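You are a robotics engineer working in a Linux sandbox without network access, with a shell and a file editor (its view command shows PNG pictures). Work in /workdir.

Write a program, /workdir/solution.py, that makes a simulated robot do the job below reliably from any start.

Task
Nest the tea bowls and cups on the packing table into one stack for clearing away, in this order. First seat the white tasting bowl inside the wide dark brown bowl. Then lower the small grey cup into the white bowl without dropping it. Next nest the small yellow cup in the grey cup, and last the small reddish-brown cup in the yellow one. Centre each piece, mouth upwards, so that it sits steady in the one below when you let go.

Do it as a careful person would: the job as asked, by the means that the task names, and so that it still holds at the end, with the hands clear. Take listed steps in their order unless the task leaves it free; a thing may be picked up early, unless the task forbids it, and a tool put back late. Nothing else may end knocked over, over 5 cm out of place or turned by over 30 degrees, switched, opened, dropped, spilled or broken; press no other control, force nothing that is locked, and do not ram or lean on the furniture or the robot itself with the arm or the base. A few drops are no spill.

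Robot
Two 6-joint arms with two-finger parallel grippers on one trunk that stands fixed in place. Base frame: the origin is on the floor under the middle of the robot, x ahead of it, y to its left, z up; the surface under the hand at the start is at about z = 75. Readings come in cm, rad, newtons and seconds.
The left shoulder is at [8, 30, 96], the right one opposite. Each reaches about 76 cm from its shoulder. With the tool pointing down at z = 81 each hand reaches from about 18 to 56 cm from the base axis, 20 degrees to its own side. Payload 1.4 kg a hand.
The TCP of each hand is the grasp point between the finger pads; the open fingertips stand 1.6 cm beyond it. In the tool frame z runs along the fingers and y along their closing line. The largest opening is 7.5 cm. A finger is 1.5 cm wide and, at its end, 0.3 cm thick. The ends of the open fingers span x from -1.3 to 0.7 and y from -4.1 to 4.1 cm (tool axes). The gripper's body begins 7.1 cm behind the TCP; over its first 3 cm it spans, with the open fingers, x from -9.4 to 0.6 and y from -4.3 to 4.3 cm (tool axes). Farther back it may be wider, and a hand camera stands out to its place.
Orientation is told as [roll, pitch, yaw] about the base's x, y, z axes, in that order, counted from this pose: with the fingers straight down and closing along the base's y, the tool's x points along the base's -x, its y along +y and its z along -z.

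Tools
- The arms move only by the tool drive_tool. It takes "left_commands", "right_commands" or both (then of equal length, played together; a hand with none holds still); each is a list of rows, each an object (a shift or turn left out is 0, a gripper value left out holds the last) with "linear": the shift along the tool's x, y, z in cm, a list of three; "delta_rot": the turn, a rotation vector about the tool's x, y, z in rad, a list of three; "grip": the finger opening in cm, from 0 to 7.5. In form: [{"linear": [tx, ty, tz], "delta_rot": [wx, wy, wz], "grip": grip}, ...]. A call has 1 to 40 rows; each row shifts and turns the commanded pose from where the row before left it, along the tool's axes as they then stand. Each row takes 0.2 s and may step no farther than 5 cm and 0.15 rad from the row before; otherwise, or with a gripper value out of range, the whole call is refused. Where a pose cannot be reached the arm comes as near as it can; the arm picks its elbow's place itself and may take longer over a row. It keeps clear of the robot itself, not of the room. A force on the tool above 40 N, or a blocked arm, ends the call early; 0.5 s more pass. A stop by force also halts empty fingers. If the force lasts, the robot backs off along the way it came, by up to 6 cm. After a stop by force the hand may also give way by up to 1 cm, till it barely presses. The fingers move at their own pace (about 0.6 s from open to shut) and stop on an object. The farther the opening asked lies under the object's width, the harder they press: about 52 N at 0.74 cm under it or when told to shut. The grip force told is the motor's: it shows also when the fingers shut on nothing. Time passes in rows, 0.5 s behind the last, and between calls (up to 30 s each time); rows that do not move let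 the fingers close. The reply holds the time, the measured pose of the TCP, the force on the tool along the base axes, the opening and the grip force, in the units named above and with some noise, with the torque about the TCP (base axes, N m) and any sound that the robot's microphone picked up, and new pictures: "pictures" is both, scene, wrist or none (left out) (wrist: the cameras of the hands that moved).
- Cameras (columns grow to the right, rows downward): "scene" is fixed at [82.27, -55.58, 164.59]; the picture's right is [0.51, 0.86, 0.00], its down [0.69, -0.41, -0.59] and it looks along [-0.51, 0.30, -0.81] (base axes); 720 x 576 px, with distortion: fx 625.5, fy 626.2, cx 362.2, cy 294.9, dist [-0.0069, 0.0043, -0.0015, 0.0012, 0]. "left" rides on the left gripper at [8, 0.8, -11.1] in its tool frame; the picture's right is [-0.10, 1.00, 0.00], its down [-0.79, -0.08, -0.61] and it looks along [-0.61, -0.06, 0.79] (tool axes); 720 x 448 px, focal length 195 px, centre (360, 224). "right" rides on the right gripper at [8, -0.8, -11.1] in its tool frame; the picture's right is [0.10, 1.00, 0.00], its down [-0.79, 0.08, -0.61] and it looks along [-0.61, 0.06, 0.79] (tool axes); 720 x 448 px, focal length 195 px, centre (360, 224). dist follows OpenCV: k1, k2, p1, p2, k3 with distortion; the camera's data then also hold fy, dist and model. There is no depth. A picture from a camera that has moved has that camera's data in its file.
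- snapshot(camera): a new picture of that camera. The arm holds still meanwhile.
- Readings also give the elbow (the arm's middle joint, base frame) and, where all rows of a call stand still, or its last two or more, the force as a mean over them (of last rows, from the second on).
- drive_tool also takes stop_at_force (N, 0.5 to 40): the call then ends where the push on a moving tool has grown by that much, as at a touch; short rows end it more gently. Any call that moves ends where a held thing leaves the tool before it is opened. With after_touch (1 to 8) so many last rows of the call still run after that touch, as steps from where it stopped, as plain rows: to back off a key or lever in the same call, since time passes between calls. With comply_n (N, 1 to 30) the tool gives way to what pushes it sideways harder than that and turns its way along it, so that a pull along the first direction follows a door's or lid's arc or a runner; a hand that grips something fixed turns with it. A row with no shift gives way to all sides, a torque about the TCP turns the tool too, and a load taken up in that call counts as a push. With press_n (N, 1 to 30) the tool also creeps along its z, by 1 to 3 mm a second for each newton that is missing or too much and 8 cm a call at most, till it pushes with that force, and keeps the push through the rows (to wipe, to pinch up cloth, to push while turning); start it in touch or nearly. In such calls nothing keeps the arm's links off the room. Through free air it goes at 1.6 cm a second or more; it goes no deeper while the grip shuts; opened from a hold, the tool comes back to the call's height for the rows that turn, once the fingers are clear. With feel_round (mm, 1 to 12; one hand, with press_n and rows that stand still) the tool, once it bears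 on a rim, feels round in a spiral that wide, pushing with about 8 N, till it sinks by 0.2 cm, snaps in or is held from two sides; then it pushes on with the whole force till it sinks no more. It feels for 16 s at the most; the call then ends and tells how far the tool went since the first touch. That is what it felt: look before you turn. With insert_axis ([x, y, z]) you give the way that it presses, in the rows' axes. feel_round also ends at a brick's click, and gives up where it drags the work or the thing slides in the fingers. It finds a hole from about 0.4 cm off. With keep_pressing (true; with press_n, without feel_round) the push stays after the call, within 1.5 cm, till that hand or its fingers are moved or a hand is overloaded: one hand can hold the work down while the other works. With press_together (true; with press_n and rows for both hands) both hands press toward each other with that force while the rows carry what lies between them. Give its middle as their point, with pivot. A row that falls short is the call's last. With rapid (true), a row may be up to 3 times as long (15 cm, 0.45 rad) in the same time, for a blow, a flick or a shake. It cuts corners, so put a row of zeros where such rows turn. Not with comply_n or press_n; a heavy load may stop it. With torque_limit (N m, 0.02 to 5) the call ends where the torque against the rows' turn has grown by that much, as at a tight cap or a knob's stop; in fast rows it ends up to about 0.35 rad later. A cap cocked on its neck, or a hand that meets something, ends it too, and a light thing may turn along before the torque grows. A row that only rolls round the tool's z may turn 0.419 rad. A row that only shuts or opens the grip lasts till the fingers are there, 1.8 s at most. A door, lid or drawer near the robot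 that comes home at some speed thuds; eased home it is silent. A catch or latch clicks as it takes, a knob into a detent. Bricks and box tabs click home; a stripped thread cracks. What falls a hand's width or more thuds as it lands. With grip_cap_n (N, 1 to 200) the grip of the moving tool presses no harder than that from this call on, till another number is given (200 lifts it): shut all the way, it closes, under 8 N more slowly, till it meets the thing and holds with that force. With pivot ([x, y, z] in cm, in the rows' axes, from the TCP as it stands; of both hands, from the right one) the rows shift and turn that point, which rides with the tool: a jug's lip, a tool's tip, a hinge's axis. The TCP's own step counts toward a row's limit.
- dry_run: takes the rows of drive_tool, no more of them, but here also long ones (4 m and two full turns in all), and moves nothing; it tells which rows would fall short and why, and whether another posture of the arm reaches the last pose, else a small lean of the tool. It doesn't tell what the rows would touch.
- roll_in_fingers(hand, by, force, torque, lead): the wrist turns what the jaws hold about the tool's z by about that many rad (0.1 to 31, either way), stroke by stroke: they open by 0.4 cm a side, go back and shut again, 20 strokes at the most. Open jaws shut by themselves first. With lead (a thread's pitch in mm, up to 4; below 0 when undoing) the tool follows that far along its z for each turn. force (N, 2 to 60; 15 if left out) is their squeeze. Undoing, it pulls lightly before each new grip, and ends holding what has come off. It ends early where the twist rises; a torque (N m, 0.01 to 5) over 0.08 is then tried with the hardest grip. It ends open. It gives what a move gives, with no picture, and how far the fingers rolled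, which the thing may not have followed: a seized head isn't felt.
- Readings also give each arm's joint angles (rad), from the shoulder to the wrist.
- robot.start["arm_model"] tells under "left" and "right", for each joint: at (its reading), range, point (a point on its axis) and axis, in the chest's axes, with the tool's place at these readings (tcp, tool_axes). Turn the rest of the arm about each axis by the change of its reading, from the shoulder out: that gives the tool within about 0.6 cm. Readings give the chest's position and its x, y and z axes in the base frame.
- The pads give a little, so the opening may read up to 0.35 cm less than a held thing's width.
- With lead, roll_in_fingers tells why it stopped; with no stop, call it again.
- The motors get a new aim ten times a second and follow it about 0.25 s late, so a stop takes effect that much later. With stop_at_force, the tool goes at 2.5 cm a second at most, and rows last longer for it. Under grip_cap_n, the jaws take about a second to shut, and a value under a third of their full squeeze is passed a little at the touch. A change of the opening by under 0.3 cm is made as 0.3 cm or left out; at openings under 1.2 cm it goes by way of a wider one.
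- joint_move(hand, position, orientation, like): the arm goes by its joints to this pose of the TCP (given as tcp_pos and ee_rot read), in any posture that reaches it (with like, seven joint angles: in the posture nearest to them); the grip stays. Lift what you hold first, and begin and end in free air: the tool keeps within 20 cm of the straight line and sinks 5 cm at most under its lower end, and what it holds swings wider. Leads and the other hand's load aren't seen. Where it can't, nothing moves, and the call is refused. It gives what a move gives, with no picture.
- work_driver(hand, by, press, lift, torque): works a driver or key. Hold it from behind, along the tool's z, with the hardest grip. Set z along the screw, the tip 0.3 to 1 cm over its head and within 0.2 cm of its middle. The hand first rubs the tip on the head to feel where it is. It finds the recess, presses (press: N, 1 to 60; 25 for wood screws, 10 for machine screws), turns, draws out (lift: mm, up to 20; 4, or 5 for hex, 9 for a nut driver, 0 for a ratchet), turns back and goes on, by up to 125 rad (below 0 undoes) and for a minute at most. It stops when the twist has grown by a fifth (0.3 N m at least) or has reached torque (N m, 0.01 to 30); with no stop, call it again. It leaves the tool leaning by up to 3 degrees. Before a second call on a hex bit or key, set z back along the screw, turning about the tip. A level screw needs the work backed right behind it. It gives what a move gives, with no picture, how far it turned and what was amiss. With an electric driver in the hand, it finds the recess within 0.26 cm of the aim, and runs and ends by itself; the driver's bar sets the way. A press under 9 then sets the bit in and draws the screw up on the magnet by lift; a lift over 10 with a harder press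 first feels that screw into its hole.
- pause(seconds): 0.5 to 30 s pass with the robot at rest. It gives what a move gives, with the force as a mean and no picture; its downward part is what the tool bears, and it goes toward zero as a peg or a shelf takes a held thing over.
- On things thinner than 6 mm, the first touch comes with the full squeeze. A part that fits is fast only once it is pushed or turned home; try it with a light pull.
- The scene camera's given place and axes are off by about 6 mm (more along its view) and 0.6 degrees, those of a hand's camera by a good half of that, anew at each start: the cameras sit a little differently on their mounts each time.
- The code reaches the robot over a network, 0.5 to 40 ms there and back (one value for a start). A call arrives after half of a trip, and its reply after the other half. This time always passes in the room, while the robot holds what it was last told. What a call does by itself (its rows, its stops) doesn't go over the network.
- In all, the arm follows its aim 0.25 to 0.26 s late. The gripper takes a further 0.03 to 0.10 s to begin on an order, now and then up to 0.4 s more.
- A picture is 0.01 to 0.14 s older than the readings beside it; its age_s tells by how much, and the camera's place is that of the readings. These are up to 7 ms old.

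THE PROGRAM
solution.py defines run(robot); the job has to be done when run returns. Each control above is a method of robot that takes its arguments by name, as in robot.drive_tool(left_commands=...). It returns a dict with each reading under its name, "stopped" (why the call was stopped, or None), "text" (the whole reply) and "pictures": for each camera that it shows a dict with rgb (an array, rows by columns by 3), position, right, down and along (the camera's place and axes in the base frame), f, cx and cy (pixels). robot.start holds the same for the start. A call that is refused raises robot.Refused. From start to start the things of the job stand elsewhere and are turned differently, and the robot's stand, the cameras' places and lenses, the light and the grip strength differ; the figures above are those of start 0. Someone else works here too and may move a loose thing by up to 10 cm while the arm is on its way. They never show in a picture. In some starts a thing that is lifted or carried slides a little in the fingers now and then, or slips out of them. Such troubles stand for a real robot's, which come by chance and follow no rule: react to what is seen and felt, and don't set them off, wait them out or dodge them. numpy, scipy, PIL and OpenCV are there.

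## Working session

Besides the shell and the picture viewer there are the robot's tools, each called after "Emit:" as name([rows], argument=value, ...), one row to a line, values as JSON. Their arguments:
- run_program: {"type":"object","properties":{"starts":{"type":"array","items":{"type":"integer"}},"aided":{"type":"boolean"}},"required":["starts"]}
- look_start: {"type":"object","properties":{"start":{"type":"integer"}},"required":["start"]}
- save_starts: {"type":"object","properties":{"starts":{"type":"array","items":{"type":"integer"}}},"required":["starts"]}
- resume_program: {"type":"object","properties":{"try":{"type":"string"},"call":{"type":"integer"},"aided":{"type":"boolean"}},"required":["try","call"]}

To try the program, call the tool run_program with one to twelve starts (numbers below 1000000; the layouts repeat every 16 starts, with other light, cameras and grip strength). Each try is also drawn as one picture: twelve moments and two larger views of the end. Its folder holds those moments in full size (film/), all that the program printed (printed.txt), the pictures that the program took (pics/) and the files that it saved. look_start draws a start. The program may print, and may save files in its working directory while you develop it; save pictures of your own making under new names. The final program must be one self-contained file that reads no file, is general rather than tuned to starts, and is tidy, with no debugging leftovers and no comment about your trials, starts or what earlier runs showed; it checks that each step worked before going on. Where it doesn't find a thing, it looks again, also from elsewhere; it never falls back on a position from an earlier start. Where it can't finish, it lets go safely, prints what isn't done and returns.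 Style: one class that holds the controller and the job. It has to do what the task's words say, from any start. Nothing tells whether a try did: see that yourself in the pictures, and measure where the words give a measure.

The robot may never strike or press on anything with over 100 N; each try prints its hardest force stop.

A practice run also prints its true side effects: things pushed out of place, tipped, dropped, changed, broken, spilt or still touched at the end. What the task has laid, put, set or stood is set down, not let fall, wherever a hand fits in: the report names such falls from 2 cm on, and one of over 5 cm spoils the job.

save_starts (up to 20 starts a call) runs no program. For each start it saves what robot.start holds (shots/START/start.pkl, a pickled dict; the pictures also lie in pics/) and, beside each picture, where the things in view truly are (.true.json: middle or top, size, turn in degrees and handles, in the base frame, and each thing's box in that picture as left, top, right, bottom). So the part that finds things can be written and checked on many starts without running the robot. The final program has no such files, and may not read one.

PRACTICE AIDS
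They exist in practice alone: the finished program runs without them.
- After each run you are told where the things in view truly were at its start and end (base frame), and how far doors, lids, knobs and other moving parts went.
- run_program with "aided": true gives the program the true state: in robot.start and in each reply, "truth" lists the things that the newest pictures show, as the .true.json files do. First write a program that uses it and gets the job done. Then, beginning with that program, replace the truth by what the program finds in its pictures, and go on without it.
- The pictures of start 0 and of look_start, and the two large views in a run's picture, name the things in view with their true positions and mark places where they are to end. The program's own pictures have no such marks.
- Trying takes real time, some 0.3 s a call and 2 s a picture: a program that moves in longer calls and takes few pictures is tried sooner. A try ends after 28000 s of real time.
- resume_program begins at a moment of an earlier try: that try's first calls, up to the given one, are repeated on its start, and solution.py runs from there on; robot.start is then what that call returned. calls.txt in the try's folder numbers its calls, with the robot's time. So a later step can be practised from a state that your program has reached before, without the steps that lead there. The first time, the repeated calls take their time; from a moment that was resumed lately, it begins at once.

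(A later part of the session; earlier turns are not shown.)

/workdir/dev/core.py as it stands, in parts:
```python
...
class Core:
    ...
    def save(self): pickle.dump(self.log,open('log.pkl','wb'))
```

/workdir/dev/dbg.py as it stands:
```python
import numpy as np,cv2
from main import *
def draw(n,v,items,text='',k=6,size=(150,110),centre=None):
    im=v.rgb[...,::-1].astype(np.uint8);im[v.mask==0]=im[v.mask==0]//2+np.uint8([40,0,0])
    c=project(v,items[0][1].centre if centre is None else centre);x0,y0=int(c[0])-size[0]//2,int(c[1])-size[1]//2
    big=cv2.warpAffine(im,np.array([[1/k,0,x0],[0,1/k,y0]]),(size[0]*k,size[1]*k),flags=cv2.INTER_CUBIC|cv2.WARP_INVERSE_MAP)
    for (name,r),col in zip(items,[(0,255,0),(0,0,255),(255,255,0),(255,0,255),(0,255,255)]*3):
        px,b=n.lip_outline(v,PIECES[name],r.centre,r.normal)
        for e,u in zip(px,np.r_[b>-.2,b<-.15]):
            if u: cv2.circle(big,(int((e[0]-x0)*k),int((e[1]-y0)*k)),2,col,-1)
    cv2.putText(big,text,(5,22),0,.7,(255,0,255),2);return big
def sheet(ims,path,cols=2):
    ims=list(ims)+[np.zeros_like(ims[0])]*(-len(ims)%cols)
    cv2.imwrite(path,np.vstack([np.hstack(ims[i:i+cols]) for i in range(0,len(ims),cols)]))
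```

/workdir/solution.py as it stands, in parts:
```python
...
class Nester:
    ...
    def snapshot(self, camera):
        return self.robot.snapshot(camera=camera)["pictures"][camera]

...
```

View /workdir/runs/043_start750015/film.png

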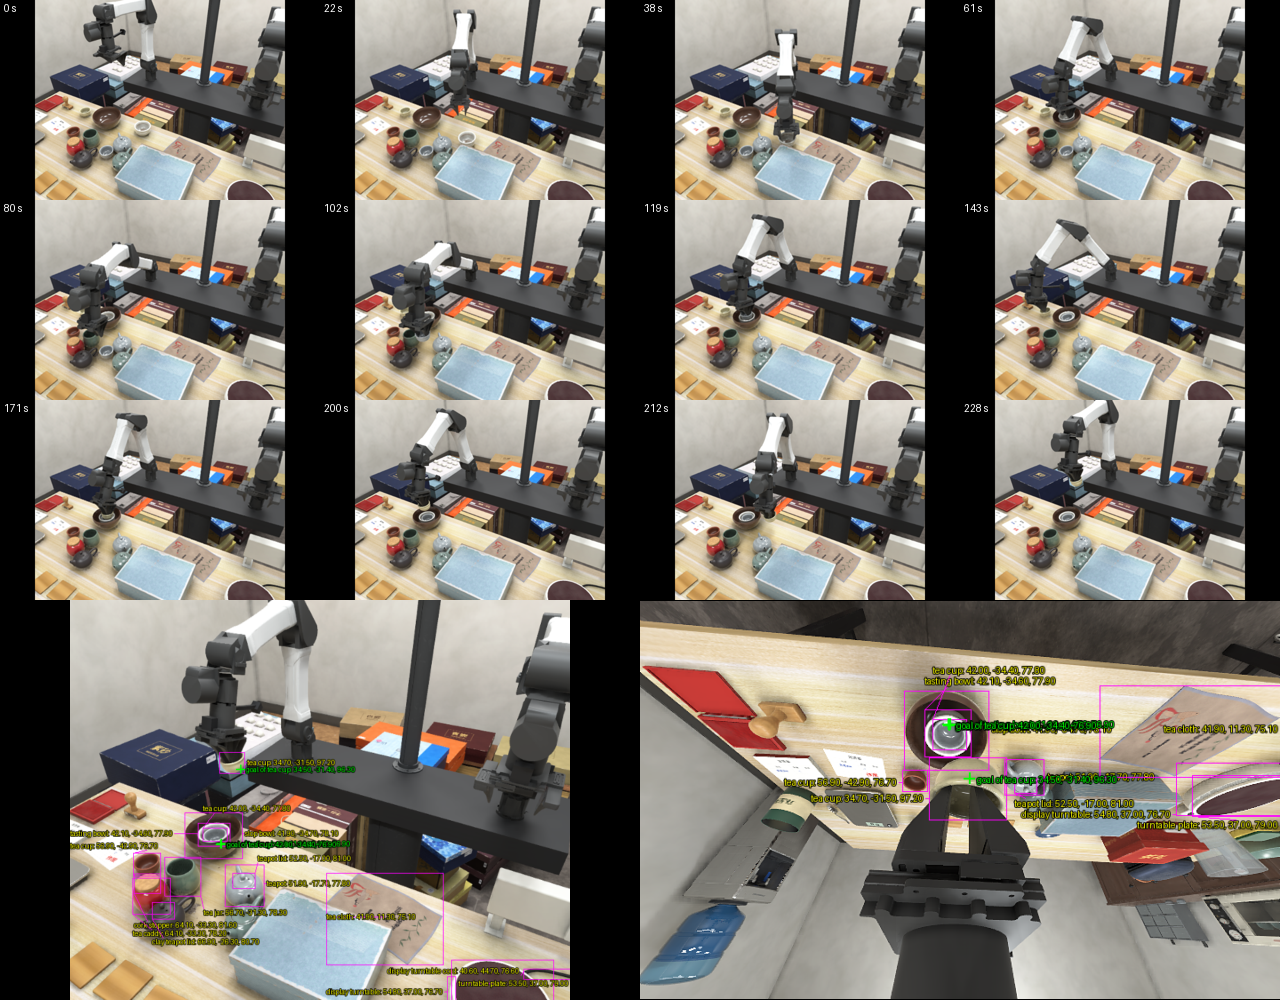

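```bash
cd /workdir && ls runs/043_start750015 runs/043_start750015/pics | head -100; cat runs/043_start750015/calls.txt | cut -c1-220 | sed -n 55,120p; ls dev; cat dev/trace.py
```

```text
runs/043_start750015:
calls.txt
film
film.png
pics
printed.txt
solution.py

runs/043_start750015/pics:
000_left.json
000_left.png
000_right.json
000_right.png
000_scene.json
000_scene.png
003_right.json
003_right.png
005_right.json
005_right.png
007_right.json
007_right.png
010_right.json
010_right.png
012_right.json
012_right.png
016_right.json
016_right.png
018_right.json
018_right.png
021_right.json
021_right.png
028_right.json
028_right.png
030_right.json
030_right.png
033_right.json
033_right.png
035_right.json
035_right.png
050_right.json
050_right.png
053_right.json
053_right.png
055_right.json
055_right.png
058_right.json
058_right.png
069_right.json
069_right.png
071_right.json
071_right.png
074_right.json
074_right.png
087_right.json
087_right.png
089_right.json
089_right.png
091_right.json
091_right.png
094_right.json
094_right.png
100_right.json
100_right.png
103_right.json
103_right.png
120_right.json
120_right.png
122_right.json
122_right.png
123_right.json
123_right.png
125_scene.json
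125_scene.png
127_right.json
127_right.png
128_scene.json
128_scene.png
130_right.json
130_right.png
131_scene.json
131_scene.png
133_right.json
133_right.png
134_scene.json
134_scene.png
136_right.json
136_right.png
137_scene.json
137_scene.png
55 115.5 s drive_tool
56 115.5 s snapshot
57 118.8 s drive_tool
58 118.8 s snapshot
59 121.7 s drive_tool
60 122.6 s drive_tool
61 123.6 s drive_tool
62 124.5 s drive_tool
63 125.4 s drive_tool
64 126.3 s drive_tool
65 127.5 s drive_tool
66 128.6 s drive_tool
67 131.5 s drive_tool
68 133.1 s drive_tool
69 133.1 s snapshot
70 136.9 s drive_tool
71 136.9 s snapshot
72 139.3 s drive_tool
73 139.3 s snapshot
74 142.8 s drive_tool
75 142.8 s snapshot
76 145.4 s drive_tool
77 150.9 s drive_tool
78 154.4 s drive_tool
79 158.0 s drive_tool
80 158.0 s snapshot
81 161.7 s drive_tool
82 161.7 s snapshot
83 167.6 s drive_tool
84 169.0 s drive_tool
85 169.9 s drive_tool
86 170.8 s drive_tool
87 171.7 s drive_tool
88 172.7 s drive_tool
89 173.6 s drive_tool
90 174.5 s drive_tool
91 175.4 s drive_tool
92 176.4 s drive_tool
93 177.5 s drive_tool
94 178.4 s drive_tool
95 182.9 s drive_tool
96 184.7 s drive_tool
97 184.7 s snapshot
98 189.7 s drive_tool
99 189.7 s snapshot
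100 198.9 s snapshot
101 200.1 s snapshot
102 204.2 s drive_tool
103 204.2 s snapshot
104 205.4 s snapshot
105 210.6 s drive_tool
106 210.6 s snapshot
107 211.8 s snapshot
108 216.2 s drive_tool
109 216.2 s snapshot
110 217.4 s snapshot
111 222.7 s drive_tool
112 222.7 s snapshot
113 223.9 s snapshot
114 228.0 s drive_tool
askew.py
base.py
core.py
dbg.py
det.py
e1.py
e2.py
e3.py
e4.py
exp_move.py
exp_show.py
fault.py
fault2.py
final.py
fing.py
kick.py
kick2.py
kin.py
lag.py
lag2.py
lagdata.py
lagfit.py
lagplot.py
lagsim.py
lagsim2.py
lean.py
main.py
main_v1.py
main_v2.py
main_v3.py
main_v4.py
main_v5.py
main_v6.py
main_v7.py
offc.py
offl.py
peek.py
plt.py
rect.py
replay.py
resume.py
resume2.py
sd.py
show.py
summ.py
tcal.py
tdet.py
tones.py
trace.py
tscene.py
tseat.py
tslide.py
tstack.py
tstack2.py
tw.py
tw2.py
v0.py
v1.py
v2.py


# ---- DEV TRACE ----
import pickle
np.set_printoptions(precision=2, suppress=True, linewidth=200)
LOG=[]
def P(*a): LOG.append(' '.join(str(x) for x in a))
class Traced(Nester):
    def __init__(s, robot):
        s.moves=[]; s.t=0; s.F=None; s.log=[]; s.truth=None; s.last_rims=[]; super().__init__(robot)
    def read(s, r):
        super().read(r); s.t=r['clock']; s.F=np.array(r['right_contact_force'])
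        if r.get('stopped'): P('   !!STOPPED', r['stopped'])
        for k in r:
            if 'sound' in k or 'reach' in k or 'heard' in k: P('   !!',k,r[k])
    def snapshot(s, camera):
        r=s.robot.snapshot(camera=camera); s.truth=r.get('truth')
        if s.truth: P('   TRUE',[(t['name'][:5],t['centre'],t['tilt']) for t in s.truth if t['name'] in('slop bowl','tasting bowl','tea cup')])
        p=r['pictures'][camera]
        if camera=='right' and hasattr(s,'mount_told'):
            d=np.linalg.norm(p['position']-s.tool@s.mount_told-s.tcp)
            if d>.1: P('   !!DRIFT',round(d,2))
        return p
    def drive(s, rows):
        ok=super().drive(rows)
        P(f'  t={s.t:.1f} n={len(rows)} pt={s.in_room(s.carried()[0])} lag={s.tcp-s.aim[0]} lean={np.degrees(tilt(-(s.sag_at(s.tcp)@s.tool)[:,2])):.0f} F={s.F} op={s.opening}')
        return ok
    def move(s, target, direction=UP, *a, **k):
        p0=s.in_room(s.carried()[0]); ok=super().move(target,direction,*a,**k)
        if not ok: P('   !!MOVE FAILED',target)
        P('      move',target-p0,'err',s.in_room(s.carried()[0])-target,'tilt',np.degrees((s.sag_at(s.tcp)@s.tool@s.carried()[1]-direction)[:2]).round(1)); return ok
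    def set_grip(s, o, *a, **k):
        super().set_grip(o,*a,**k); P(f'  t={s.t:.1f} grip {o} -> {s.opening} pt={s.in_room(s.carried()[0])}')
    def set_down(s, seat):
        r=super().set_down(seat); P('SETDOWN',r,s.load and s.in_room(s.load.centre)-seat,'F',s.F); return r
    def calibrate(s, p):
        r=super().calibrate(p); P('mount',s.mount-s.mount_told,r); return r
    def measure_load(s,view):
        s.quiet=True; c,nn=s.load.centre,s.load.normal; super().measure_load(view); s.quiet=False
        dc,dn=s.load.centre-c,np.degrees(np.linalg.norm(s.load.normal-nn))
        P('   load',s.load.name,s.load.centre,'d',dc,round(dn,1),'!!SLIDE' if np.linalg.norm(dc)>.4 or dn>6 else '','!!UNSEEN' if s.load.centre is c else '')
    quiet=False
    def rate(s,*a):
        r=super().rate(*a); s.last_rims.append(r); return r
    def detect(s, view, name, centre, doubt, normal=UP):
        s.last_rims=[]
        rim=super().detect(view,name,centre,doubt,normal)
        if s.quiet: return rim
        if hasattr(view,'tcp') or s.t>0:
            v={k:x for k,x in vars(view).items() if k not in('lab','tone','rgb')}; v['mask']=cv2.imencode('.png',view.mask)[1]
            if not hasattr(view,'png'): view.png=cv2.imencode('.png',view.rgb.astype(np.uint8))[1]
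            v['rgb']=view.png; v['nested']=list(s.nested)
            s.log.append((s.t,v,name,centre,doubt,normal,rim and dict(vars(rim)),s.truth))
        if rim:
            h=f' tool={view.tool.T@(rim.centre-view.tcp)} tn={view.tool.T@rim.normal}' if hasattr(view,'tcp') and s.load and s.load.name==name else ''
            P(f'   #{len(s.log)-1} see {name} {rim.centre} d={rim.centre-centre if doubt[0]<9 else ""} n={np.degrees(rim.normal[:2]).round(1)} q={rim.quality:.2f} seen={rim.seen:.2f}{h} sag={np.degrees(s.sag[:2]).round(1)}')
        else: P(f'   #{len(s.log)-1} NONE {name} {centre} {doubt}',[(round(float(r.match),2),round(float(r.quality),2),round(float(r.seen),2)) for r in s.last_rims][:4])
        return rim
    def let_go(s):
        def tr():
            r=s.robot.snapshot(camera='right').get('truth') or []
            return [t['centre'][:2] for t in r if t['name'] in('slop bowl','tasting bowl','tea cup') and apart(np.array(t['centre']),s.tcp)<5]
        if s.truth: a=tr()
        super().let_go()
        if s.truth: P('RELEASE',a,tr())
    def pick(s, *a): P('PICK',a); return super().pick(*a)
    def place(s, *a): P('PLACE',a); return super().place(*a)
    def seated(s, name):
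        r=super().seated(name); P('SEATED',name,r)
        if SCENE_TEST:
            keep=dict(s.rims); s.nested.append(name); ok=s.sweep(s.scene_view(s.snapshot('scene')),BOWL); s.nested.pop()
            P('SCENE',ok,s.rims[BOWL].centre-keep[BOWL].centre); s.rims=keep
        return r
SCENE_TEST=False
def run(robot):
    s=Traced(robot)
    try: s.run()
    finally:
        pickle.dump(s.log,open('log.pkl','wb')); open('trace.txt','w').write('\n'.join(LOG))
```

```bash
cd /workdir && python3 -c "
from PIL import Image
d='runs/043_start750015/pics/'
fs=['094_right','100_right','103_right','120_right','122_right','136_right']
W=Image.new('RGB',(1500,900))
for i,f in enumerate(fs):
    im=Image.open(d+f+'.png').crop((235,100,485,325)).resize((500,450),Image.LANCZOS); W.paste(im,((i%3)*500,(i//3)*450))
W.save('tmp/stuck.png')
im=Image.open(d+'125_scene.png'); print(im.size)
W=Image.new('RGB',(1500,1000))
for i,f in enumerate(['125','128','131','134','137']):
    im=Image.open(d+f+'_scene.png').crop((120,150,370,400)).resize((500,500),Image.LANCZOS); W.paste(im,((i%3)*500,(i//3)*500))
W.save('tmp/stuck2.png')
"; cat dev/resume.py | head -60; cat dev/askew.py; cat tmp/cfg.py
```

```text
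(720, 576)

def run(robot):
    st=dict(robot.start)
    r=robot.joint_move(hand='right',position=st['right_tcp_pos'],orientation=st['right_ee_rot'])
    aim=(np.array(st['right_tcp_pos']),Rotation.from_euler('xyz',st['right_ee_rot']).as_matrix()@TOOL_DOWN)
    st.update({k:v for k,v in r.items() if k!='pictures'})
    st['pictures']={c:robot.snapshot(camera=c)['pictures'][c] for c in('scene','right')}
    robot.start=st
    s=Traced(robot); s.aim=aim
    s.mount=s.mount_told+np.array(MOUNT); s.sag=np.radians(SAG); s.sag_doubt=.012
    s.table_tones['right']=np.float32(TONE)
    s.nested=list(NESTED); s.homes={n:np.zeros(3) for n in NESTED[1:]}
    s.top=rim_at(UP*sum(PIECES[n].step for n in NESTED[1:]))
    s.rims={n:rim_at(np.array(p)) for n,p in RIMS.items()}
    try:
        for name in TODO: s.nest(name)
        s.withdraw()
    finally:
        pickle.dump(s.log,open('log.pkl','wb')); open('trace.txt','w').write('\n'.join(LOG))

class Askew(Traced):
    done=set()
    def let_go(s):
        name=s.load.name
        if name not in s.done and name!='white':
            s.done.add(name); a=s.rng.uniform(0,6.28); t={'grey':.17,'yellow':s.rng.uniform(.2,.45),'red':s.rng.uniform(.25,.55)}[name]
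            d=turn(t*np.array([np.cos(a),np.sin(a),0]))@UP
            print('askew',name,round(np.degrees(t)),d.round(2))
            s.move(s.in_room(s.load.centre)+UP*.2,d,.5)
            s.drive(s.rows_to(s.tcp,s.tool)+STILL)
            s.rims[name], s.load = rim_at(s.in_room(s.load.centre)), None
            s.set_grip(PIECES[name].enter); s.move(s.in_room(FINGERTIPS)+d*2.5,d); s.rise()
        else: super().let_go()
def run(robot):
    s=Askew(robot); s.rng=np.random.default_rng(int(abs(robot.start['pictures']['scene']['position'][0])*1000))
    try:
        s.run(); s.snapshot('right'); print(LOG[-1])
    finally:
        pickle.dump(s.log,open('log.pkl','wb')); open('trace.txt','w').write('\n'.join(LOG))

MOUNT=[0.16, -0.01, 0.06];SAG=[1.55,.7,0];TONE=[5.29, 0.08, -0.16];NESTED=['brown','white','grey','yellow'];TODO=['red']
RIMS=dict(brown=[41.8,-40.,81.05],red=[41.8,-40.,83.35])
```

View /workdir/tmp/stuck.png

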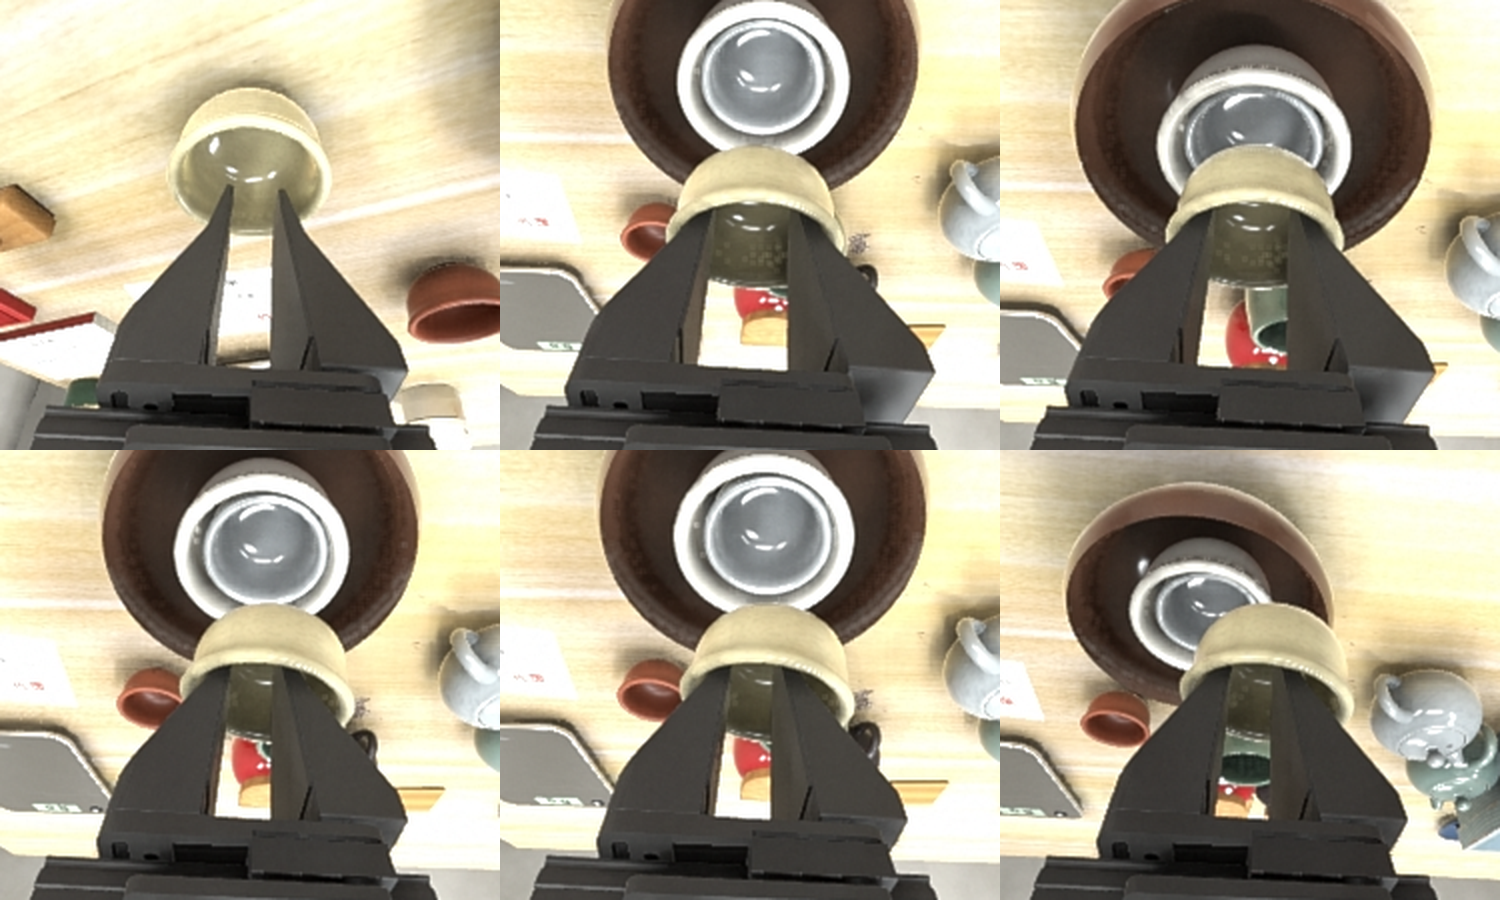

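View /workdir/tmp/stuck2.png

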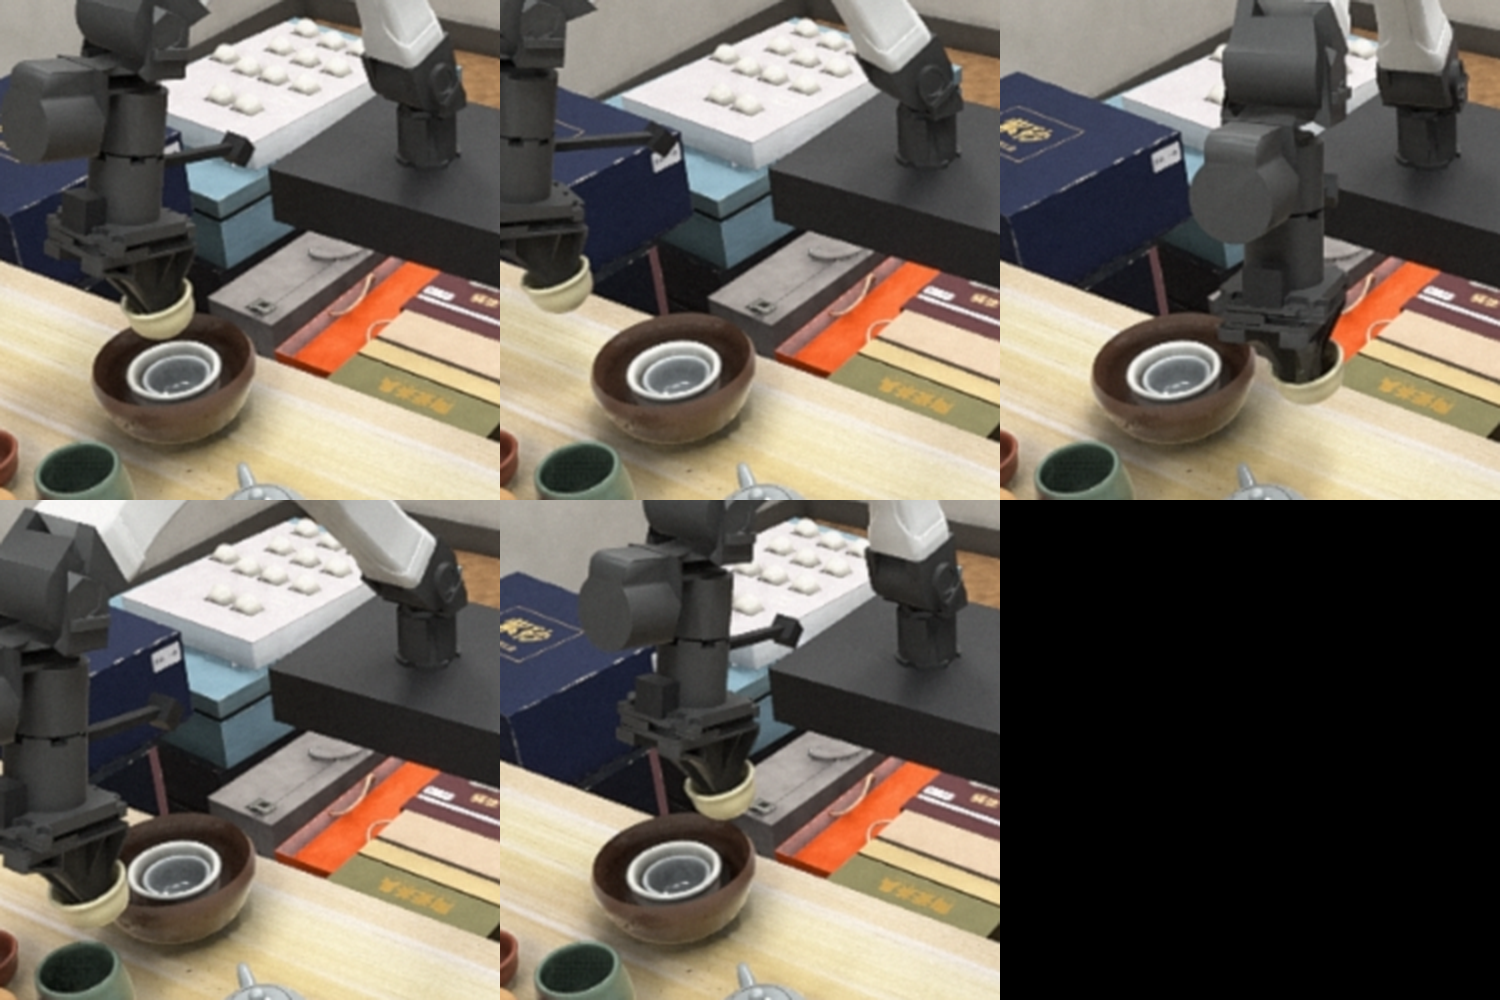

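```bash
cd /workdir && ls runs | sed 's/_start.*//' | uniq -c | tail -22; grep -l grip_cap dev/*.py runs/*/solution.py | head -20; ls -t dev | head -12; for r in runs/03[6-9]* runs/040*; do echo $r; done | head -40
```

```text
      4 019
     12 020
     12 021
      2 022
      1 024
      1 025
      1 026
      1 027
      1 028
      6 029
      2 030
      4 031
      4 033
     12 034
     12 035
      1 037
      1 038
      1 039
      3 040
      5 041
     12 042
     12 043
runs/038_start490009/solution.py
askew.py
kick2.py
main_v7.py
resume2.py
tseat.py
main.py
main_v6.py
main_v5.py
tscene.py
tones.py
offc.py
kick.py
runs/037_start490009
runs/038_start490009
runs/039_start490009
runs/040_start1602
runs/040_start1612
runs/040_start490009
```

```bash
cd /workdir && cat dev/kick.py dev/kick2.py dev/peek.py dev/resume2.py; grep -h "grip " runs/041*/trace.txt | head -60
```

```text
def run(robot):
    s=Traced(robot); s.prepare(); s.nest('white')
    name='grey'; piece=PIECES[name]
    s.pick(name); keep=s.load
    lg=s.let_go; s.let_go=lambda: None
    s.place(name); seat=s.seat(name)
    def tr():
        r=robot.snapshot(camera='right')['truth']
        return np.array([[*t['centre'][:2],next(v for k,v in t.items() if 'turn' in k or k=='yaw')] for t in r if t['name'] in('tasting bowl','tea cup') and apart(np.array(t['centre']),s.tcp)<5])
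    out={0:[],1:[]}
    for k in range(60):
        m=k%2
        s.drive(s.rows_to(s.tcp,s.tool)+STILL)
        a=tr(); t0=s.t; o=s.opening
        if m==0: s.set_grip(piece.enter)
        else:
            s.drive([{'grip':float(g)} for g in np.arange(o+.5,o-.5,-.31)]+[{'grip':piece.enter}])
        b=tr(); d=b-a
        out[m].append((round(float(np.linalg.norm(d[:,:2],axis=1).max()),1),int(abs(d[:,2]).max())))
        if k<2: print(m,s.t-t0)
        s.set_grip(piece.spread)
        if not s.holding(): print('lost',k); break
        s.move(seat+UP*2.5); s.set_down(seat)
    for m in out: print(m,' '.join(f'{a}/{b}' for a,b in out[m]))
    lg()

class K(Nester):
    yaw=0.0
    def posture_for(s, target, direction=UP):
        point, axis = s.carried()
        heading = turn(UP*s.yaw)@s.heading(target)
        tool = align(heading @ TOOL_DOWN @ axis, direction) @ heading @ TOOL_DOWN
        tcp = target - tool @ point
        return s.posture(tcp, s.sag_at(tcp).T @ tool)
def run(robot):
    s=K(robot); s.prepare(); s.nest('white')
    name='yellow'; piece=PIECES[name]; rng=np.random.default_rng(1)
    s.come_over(name,piece.enter); rim=s.rims[name]
    s.move(rim.centre+UP*1.4); rim=s.measure(s.look(),name,1,.2)
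    def tr():
        r=robot.snapshot(camera='right')['truth']
        t=min((t for t in r if t['name']=='tea cup'),key=lambda t:apart(np.array(t['centre']),s.tcp))
        return np.array([*t['centre'],t['yaw'],t['tilt']])
    b=t0=tr(); out={0:[],1:[]}; ops={0:[],1:[]}; piece.holds=(2.6,9)
    for k in range(80):
        m=k%2; s.yaw=rng.uniform(-.3,.3)
        c=rim.centre+np.r_[(b-t0)[:2],0]
        s.move(c+UP*.3,pace=1.5); s.move_exactly(c+UP*(piece.lip-piece.depth))
        if m==0: s.set_grip(piece.spread); ask=piece.spread
        else:
            ask=3.0
            while ask<4.6:
                ask+=.31; s.set_grip(ask)
                if s.opening<ask-.15: break
        tool=s.sag_at(s.tcp)@s.tool
        s.load=SimpleNamespace(name=name,centre=tool.T@(c-s.tcp),normal=tool.T@UP)
        o=s.opening
        s.move(rim.centre+UP*1.5); s.set_down(rim.centre)
        s.drive(s.rows_to(s.tcp,s.tool)+STILL)
        ops[m].append((round(ask,1),o,s.opening))
        a=tr(); s.load=None; s.set_grip(piece.enter); b=tr(); d=b-a
        out[m].append((round(float(np.linalg.norm(d[:2])),1),int(abs((d[3]+180)%360-180)),int(a[4])))
        if b[4]>10: print('tipped',k); break
    for m in out:
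        print(m,len(out[m]),'events',[e for e in out[m] if e[0]>.2 or e[1]>2],'tilt held',np.percentile([e[2] for e in out[m]],[50,100]),'open',np.mean(ops[m],0).round(2),np.std(ops[m],0).round(2))
    s.withdraw()
import numpy as np
def run(robot):
    r=robot.start
    print('tcp',r['right_tcp_pos'],r['right_ee_rot'],'F',r['right_contact_force'],r['right_opening'],r['right_joint angles'])
    r=robot.snapshot(camera='right')
    print([(t['name'][:5],t['centre'],t['tilt']) for t in r['truth'] if t['name'] in('slop bowl','tasting bowl','tea cup')])

def run(robot):
    st=dict(robot.start)
    r=robot.joint_move(hand='right',position=st['right_tcp_pos'],orientation=st['right_ee_rot'])
    aim=(np.array(st['right_tcp_pos']),Rotation.from_euler('xyz',st['right_ee_rot']).as_matrix()@TOOL_DOWN)
    st.update({k:v for k,v in r.items() if k!='pictures'})
    st['pictures']={c:robot.snapshot(camera=c)['pictures'][c] for c in('scene','right')}
    robot.start=st
    s=Traced(robot); s.aim=aim
    s.mount=s.mount_told+np.array(MOUNT); s.sag=np.radians(SAG); s.sag_doubt=.012
    s.table_tones['right']=np.float32(TONE)
    s.nested=list(NESTED); s.homes={n:np.zeros(3) for n in NESTED[1:]}
    s.top=rim_at(UP*sum(PIECES[n].step for n in NESTED[1:]))
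    s.rims={n:rim_at(np.array(p)) for n,p in RIMS.items()}
    try:
        s.homes['red']=np.array([56.2,-45.1,78.2]); s.seated('red')
        for name in TODO: s.nest(name)
        s.withdraw()
    finally:
        pickle.dump(s.log,open('log.pkl','wb')); open('trace.txt','w').write('\n'.join(LOG))
  t=23.6 grip 7.0 -> 5.22 pt=[ 38.33 -17.4   77.9 ]
  t=48.0 grip 3.2 -> 3.21 pt=[ 41.56 -37.93  78.62]
  t=74.1 grip 5.2 -> 3.69 pt=[ 59.26 -20.19  77.58]
  t=107.1 grip 1.6 -> 1.56 pt=[ 41.33 -37.87  78.6 ]
  t=130.8 grip 5.2 -> 3.6 pt=[ 42.87 -51.59  77.19]
  t=160.0 grip 1.6 -> 1.59 pt=[ 42.58 -38.1   81.22]
  t=184.5 grip 5.2 -> 3.69 pt=[ 42.68 -38.21  81.06]
  t=204.3 grip 1.6 -> 1.62 pt=[ 42.69 -38.2   80.42]
  t=225.6 grip 5.2 -> 3.54 pt=[ 55.98 -47.73  77.35]
  t=256.3 grip 1.6 -> 1.59 pt=[ 42.42 -37.82  82.62]
  t=279.1 grip 5.2 -> 3.78 pt=[ 42.21 -38.05  82.4 ]
  t=296.0 grip 1.6 -> 1.62 pt=[ 42.72 -38.2   82.67]
  t=23.6 grip 7.0 -> 5.14 pt=[43.2  -6.21 77.71]
  t=50.2 grip 3.2 -> 3.15 pt=[ 47.96 -37.23  78.4 ]
  t=72.9 grip 5.2 -> 3.51 pt=[ 64.15 -20.44  77.1 ]
  t=106.8 grip 1.6 -> 1.64 pt=[ 48.08 -37.39  78.52]
  t=131.1 grip 5.2 -> 3.59 pt=[ 43.89 -51.08  76.89]
  t=160.2 grip 1.6 -> 1.57 pt=[ 46.88 -37.62  79.93]
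  t=188.4 grip 5.2 -> 3.84 pt=[ 47.54 -37.33  80.75]
  t=208.1 grip 1.6 -> 1.64 pt=[ 47.38 -37.59  80.68]
  t=237.2 grip 5.2 -> 3.34 pt=[ 61.58 -45.18  76.88]
  t=266.0 grip 1.6 -> 1.64 pt=[ 47.54 -37.91  82.42]
  t=288.6 grip 5.2 -> 3.76 pt=[ 47.38 -37.69  82.54]
  t=310.4 grip 1.6 -> 1.55 pt=[ 47.01 -37.48  82.39]
  t=38.5 grip 7.0 -> 5.3 pt=[ 37.53 -20.19  78.39]
  t=66.2 grip 3.2 -> 3.16 pt=[ 38.59 -43.27  79.17]
  t=89.0 grip 5.2 -> 3.71 pt=[ 59.13 -25.47  77.54]
  t=120.7 grip 1.6 -> 1.6 pt=[ 38.35 -43.28  78.83]
  t=143.7 grip 5.2 -> 3.43 pt=[ 39.96 -58.19  77.71]
  t=170.2 grip 1.6 -> 1.56 pt=[ 39.22 -43.7   81.33]
  t=193.2 grip 5.2 -> 3.47 pt=[ 39.17 -43.5   81.27]
  t=212.3 grip 1.6 -> 1.64 pt=[ 38.88 -43.64  80.49]
  t=233.3 grip 5.2 -> 3.74 pt=[ 56.35 -49.36  77.66]
  t=265.6 grip 1.6 -> 1.6 pt=[ 39.17 -43.7   82.87]
  t=290.3 grip 5.2 -> 3.82 pt=[ 39.27 -43.58  83.  ]
  t=308.4 grip 1.6 -> 1.6 pt=[ 39.35 -43.34  82.9 ]
  t=22.7 grip 7.0 -> 5.45 pt=[ 38.72 -24.21  77.6 ]
  t=47.0 grip 3.2 -> 3.2 pt=[ 44.38 -41.29  78.32]
  t=69.8 grip 5.2 -> 3.55 pt=[ 59.01 -20.49  76.64]
  t=102.3 grip 1.6 -> 1.62 pt=[ 44.75 -41.32  78.03]
  t=124.5 grip 5.2 -> 3.62 pt=[ 38.54 -54.55  76.87]
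  t=150.4 grip 1.6 -> 1.62 pt=[ 44.43 -41.11  80.15]
  t=174.2 grip 5.2 -> 3.6 pt=[ 44.42 -41.17  80.11]
  t=191.6 grip 1.6 -> 1.62 pt=[ 44.59 -41.54  79.73]
  t=212.5 grip 5.2 -> 3.67 pt=[ 56.78 -43.61  76.89]
  t=243.8 grip 1.6 -> 1.55 pt=[ 44.88 -41.49  81.97]
  t=268.0 grip 5.2 -> 3.65 pt=[ 44.78 -41.53  81.77]
  t=286.1 grip 1.6 -> 1.6 pt=[ 44.59 -41.45  81.75]
  t=26.6 grip 7.0 -> 5.5 pt=[43.27 -6.1  78.12]
  t=51.5 grip 3.2 -> 3.17 pt=[ 47.46 -37.45  78.75]
  t=77.9 grip 5.2 -> 3.67 pt=[ 64.08 -20.48  77.31]
  t=109.0 grip 1.6 -> 1.63 pt=[ 47.65 -37.5   78.52]
  t=133.9 grip 5.2 -> 3.65 pt=[ 43.89 -50.7   76.98]
  t=158.2 grip 1.6 -> 1.63 pt=[ 47.22 -37.04  80.04]
  t=181.9 grip 5.2 -> 3.72 pt=[ 47.22 -37.22  80.3 ]
  t=199.1 grip 1.6 -> 1.56 pt=[ 47.15 -37.4   79.91]
  t=223.4 grip 5.2 -> 3.38 pt=[ 61.45 -45.03  77.09]
  t=250.9 grip 1.6 -> 1.58 pt=[ 47.79 -37.31  82.43]
  t=276.0 grip 5.2 -> 3.7 pt=[ 47.63 -37.48  82.46]
  t=293.4 grip 1.6 -> 1.56 pt=[ 47.37 -37.5   82.18]
```

```bash
cd /workdir && cp solution.py dev/main_v7.py && cat runs/038_start490009/solution.py | head -50; cat runs/040*/printed.txt; cat > dev/probe.py <<'EOF'
import numpy as np
def show(tag, r, robot):
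    t=robot.snapshot(camera='right')['truth']
    p=np.array(r['right_tcp_pos'])
    c=min((t for t in t if t['name']=='tea cup'),key=lambda t:np.linalg.norm(np.array(t['centre'])-p))
    print(tag,'tcp',r['right_tcp_pos'],r['right_ee_rot'],'F',r['right_contact_force'],'op',r['right_opening'],r['right_finger_force'],'cup',c['centre'],c['yaw'],c['tilt'])
def run(robot):
    show('start',robot.start,robot)
    for g in (1.6,):
        show(g,robot.drive_tool(right_commands=[{'grip':g}]),robot)
EOF
cp dev/probe.py solution.py
```

```text
import numpy as np
def run(robot):
    def show(tag,r):
        print(tag,'t',r['clock'],'op',r['right_opening'],'ff',r['right_finger_force'],'tcp',r['right_tcp_pos'])
    for cap in (200,30,15,8,4,200):
        r=robot.drive_tool(right_commands=[{'grip':5.2}],grip_cap_n=cap); show(f'cap {cap}',r)
        if cap==15: print(r['text'])
        r=robot.drive_tool(right_commands=[{'grip':1.6}]); show('   shut',r)
    for g in (2.9,3.2,3.5,3.8,4.1,4.4,5.2,7.5):
        r=robot.drive_tool(right_commands=[{'grip':g}]); show(f'ask {g}',r)
The white bowl is 0.1 cm off centre, +0.1 cm above its seat and tilted by 0 degrees.
0 40 events [(0.8, 22, 2), (0.7, 20, 1)] tilt held [1. 3.] open [5.2  3.53 3.56] [0.   0.08 0.08]
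1 40 events [] tilt held [1. 2.] open [3.73 3.46 3.48] [0.15 0.08 0.08]
The white bowl is 0.0 cm off centre, +0.0 cm above its seat and tilted by 1 degrees.
0 40 events [] tilt held [0. 2.] open [5.2  3.64 3.68] [0.   0.11 0.09]
1 40 events [] tilt held [1. 1.] open [3.84 3.56 3.58] [0.12 0.11 0.1 ]
The white bowl is 0.2 cm off centre, -0.0 cm above its seat and tilted by 0 degrees.
0 40 events [] tilt held [1. 3.] open [5.2  3.7  3.74] [0.   0.11 0.1 ]
1 40 events [] tilt held [1. 3.] open [3.88 3.61 3.63] [0.08 0.08 0.08]
```

Emit:
resume_program(try="043_start750015", call=77, aided=true)

```text
start 750015: the program ran to its end; ended at 152 s after 3 calls; force stops 0; side effects: clean cup is still touched; picture: runs/044_start750015/film.png
truly, at the start (base frame, cm): tasting bowl middle [39.0, -15.0, 77.3], turned 90.0 degrees; slop bowl middle [41.9, -34.7, 78.1], turned 92.0 degrees; tea cup middle [58.8, -20.6, 76.7], turned 90.0 degrees; tea cup middle [42.1, -50.3, 76.7], turned 109.0 degrees; tea cup middle [56.9, -42.9, 76.7], turned 125.0 degrees; display turntable plug middle [37.0, 49.0, 85.0], turned 90.0 degrees; display turntable cord middle [40.6, 44.7, 76.6]; turntable plate middle [53.5, 37.0, 79.0], turned to -0.0 degrees (shut 0.0, open 360.0); tea cloth middle [41.9, 11.3, 75.1], its own corners [[48.0, -0.9, 75.1], [51.4, 20.6, 75.1], [36.4, 23.2, 75.1], [33.0, 1.8, 75.2]], 100% lying open; display turntable middle [54.8, 37.0, 76.7], turned 90.0 degrees; tea jar middle [56.7, -31.3, 78.3], turned 90.0 degrees; teapot lid middle [52.5, -17.0, 81.0], turned 122.0 degrees; rubber stamp middle [42.0, -65.0, 78.9], turned 90.0 degrees; teapot middle [51.9, -17.7, 77.8], turned 52.0 degrees; cork stopper middle [64.1, -33.3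, 81.6], turned 90.0 degrees; worn gift box lid middle [60.7, 5.2, 82.0], turned 92.0 degrees
truly, at the end (base frame, cm): tasting bowl middle [42.1, -34.6, 77.9], turned 44.0 degrees; slop bowl middle [41.9, -34.7, 78.1], turned 92.0 degrees; tea cup middle [41.9, -34.7, 77.8], turned 73.0 degrees; tea cup middle [43.0, -50.0, 76.9], turned 105.0 degrees; tea cup middle [56.9, -42.9, 76.7], turned 125.0 degrees; rubber stamp middle [42.0, -65.0, 78.9], turned 90.0 degrees; old order slip middle [56.0, -57.5, 75.0], its own corners [[59.6, -64.6, 75.0], [61.4, -51.7, 75.0], [52.4, -50.4, 75.0], [50.6, -63.3, 75.0]], 100% lying open; tea jar middle [56.7, -31.3, 78.3], turned 90.0 degrees; ink pad lid middle [40.1, -77.0, 75.3], turned to 180.0 degrees (shut 0.0, open 180.0); ink pad middle [47.6, -77.0, 75.7], turned 90.0 degrees; tea caddy middle [64.1, -33.3, 78.2], turned 90.0 degrees; display turntable plug middle [37.0, 49.0, 85.0], turned 90.0 degrees; cork stopper middle [64.1, -33.3, 81.6], turned 90.0 degrees; order pad middle [57.8, -74.0, 75.5], turned 92.0 degrees; display turntable cord middle [40.6, 44.7, 76.6]; clay teapot middle [65.9, -26.0, 77.7], turned -16.0 degrees
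truly, parts that move: turntable plate turns from 0 (shut) to 360 (open) degrees: -0 at the start, -0 to -0 on the way, -0 at the end; ink pad lid turns from 0 (shut) to 180 (open) degrees: 180 at the start, 180 to 180 on the way, 180 at the end
start tcp [42.53, -51.05, 77.83] [0.014, -0.323, -0.525] F [0.1, -0.9, 2.5] op 2.88 0.1 cup [42.7, -50.3, 76.8] 107.0 4
1.6 tcp [42.52, -51.1, 77.79] [0.009, -0.327, -0.524] F [1.1, -0.3, 2.6] op 1.68 1.9 cup [43.0, -50.0, 76.9] 105.0 7
```

```bash
cd /workdir && cat dev/main.py dev/trace.py > solution.py; cat dev/offl.py; cat dev/show.py | head -50
```

```text
import sys,json,glob,pickle
sys.path.insert(0,'dev')
from dbg import *
from PIL import Image
from types import SimpleNamespace as NS
np.set_printoptions(precision=2,suppress=True,linewidth=200)
def pic(path):
    p=json.load(open(path+'.json')); p['rgb']=np.array(Image.open(path+'.png').convert('RGB'))
    for k in('position','right','down','along'): p[k]=np.array(p[k])
    return p
class N(Nester):
    def rate(s,*a):
        r=super().rate(*a); s.last_rims.append(r); return r
    def detect(s,*a):
        s.last_rims=[]; return super().detect(*a)
def make(run,start):
    st=pickle.load(open(f'shots/{start}/start.pkl','rb'))
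    n=N(NS(start=st)); d=f'runs/{run}/pics/'
    R=sorted(glob.glob(d+'*_right.png'))
    n.calibrate([pic(r[:-4]) for r in R[:3]])
    return n,d
import sys
sys.path.insert(0,'dev')
from replay import *
ims=[]
for a in sys.argv[1:]:
    run,ks=a.split(':');ks=[int(k) for k in ks.split(',')]
    for k,t,w,name,centre,doubt,normal,old,truth in load(run,ks):
        if k not in ks: continue
        rim=n.detect(w,name,centre,doubt,normal)
        R=sorted(n.last_rims,key=lambda r:-r.rank)
        print(run,k,name,doubt)
        for r in R: print('   ',r.centre-centre,np.degrees(r.normal[:2]).round(1),f'm={r.match:.2f} q={r.quality:.2f} rank={r.rank:.2f} seen={r.seen:.2f} sur={r.surprise:.1f}')
        items=[(name,R[0]),(name,R[1] if doubt[0]>9 else NS(centre=centre,normal=normal))]
        ims.append(draw(n,w,items,f'{run} {k} {name}',k=5,size=(140,110)))
sheet(ims,'tmp/s.png')
```

Emit:
run_program(starts=[750015], aided=true)

```text
start 750015: the program ran to its end; ended at 323 s after 166 calls; force stops 0; side effects: clean cup is still touched; picture: runs/045_start750015/film.png
truly, at the start (base frame, cm): tasting bowl middle [39.0, -15.0, 77.3], turned 90.0 degrees; slop bowl middle [41.9, -34.7, 78.1], turned 92.0 degrees; tea cup middle [58.8, -20.6, 76.7], turned 90.0 degrees; tea cup middle [42.1, -50.3, 76.7], turned 109.0 degrees; tea cup middle [56.9, -42.9, 76.7], turned 125.0 degrees; display turntable plug middle [37.0, 49.0, 85.0], turned 90.0 degrees; display turntable cord middle [40.6, 44.7, 76.6]; turntable plate middle [53.5, 37.0, 79.0], turned to -0.0 degrees (shut 0.0, open 360.0); tea cloth middle [41.9, 11.3, 75.1], its own corners [[48.0, -0.9, 75.1], [51.4, 20.6, 75.1], [36.4, 23.2, 75.1], [33.0, 1.8, 75.2]], 100%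 lying open; display turntable middle [54.8, 37.0, 76.7], turned 90.0 degrees; tea jar middle [56.7, -31.3, 78.3], turned 90.0 degrees; teapot lid middle [52.5, -17.0, 81.0], turned 122.0 degrees; rubber stamp middle [42.0, -65.0, 78.9], turned 90.0 degrees; teapot middle [51.9, -17.7, 77.8], turned 52.0 degrees; cork stopper middle [64.1, -33.3, 81.6], turned 90.0 degrees; worn gift box lid middle [60.7, 5.2, 82.0], turned 92.0 degrees
truly, at the end (base frame, cm): tasting bowl middle [41.7, -34.5, 77.9], turned 57.0 degrees; slop bowl middle [41.9, -34.7, 78.1], turned 92.0 degrees; tea cup middle [41.6, -34.3, 77.8], turned 66.0 degrees; tea cup middle [34.5, -31.3, 96.9], turned 124.0 degrees; tea cup middle [56.9, -42.9, 76.7], turned 125.0 degrees; display turntable plug middle [37.0, 49.0, 85.0], turned 90.0 degrees; teapot lid middle [52.5, -17.0, 81.0], turned 122.0 degrees; tea jar middle [56.7, -31.3, 78.3], turned 90.0 degrees; teapot middle [51.9, -17.7, 77.8], turned 51.0 degrees; display turntable cord middle [40.6, 44.7, 76.6]; cork stopper middle [64.1, -33.3, 81.6], turned 90.0 degrees; turntable plate middle [53.5, 37.0, 79.0], turned to -0.0 degrees (shut 0.0, open 360.0); tea cloth middle [41.9, 11.3, 75.1], its own corners [[48.0, -0.9, 75.1], [51.4, 20.6, 75.1], [36.4, 23.2, 75.1], [33.0, 1.8, 75.2]], 100% lying open; tea caddy middle [64.1, -33.3, 78.2], turned 90.0 degrees; display turntable middle [54.8, 37.0, 76.7], turned 90.0 degrees; teapot lid middle [60.2, -11.0, 81.2], turned 162.0 degrees
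truly, parts that move: turntable plate turns from 0 (shut) to 360 (open) degrees: -0 at the start, -0 to -0 on the way, -0 at the end; ink pad lid turns from 0 (shut) to 180 (open) degrees: 180 at the start, 180 to 180 on the way, 180 at the end
The white bowl is 0.0 cm off centre, -0.0 cm above its seat and tilted by 0 degrees.
The grey cup is 0.4 cm off centre, -0.1 cm above its seat and tilted by 2 degrees.
Stopped: the yellow cup is not to be seen standing upright. Not nested: yellow cup, reddish-brown cup.
```

Emit:
save_starts(starts=[750015])

```text
shots/750015: start.pkl, pics/000_scene.true.json, pics/000_right.true.json, pics/000_left.true.json
```

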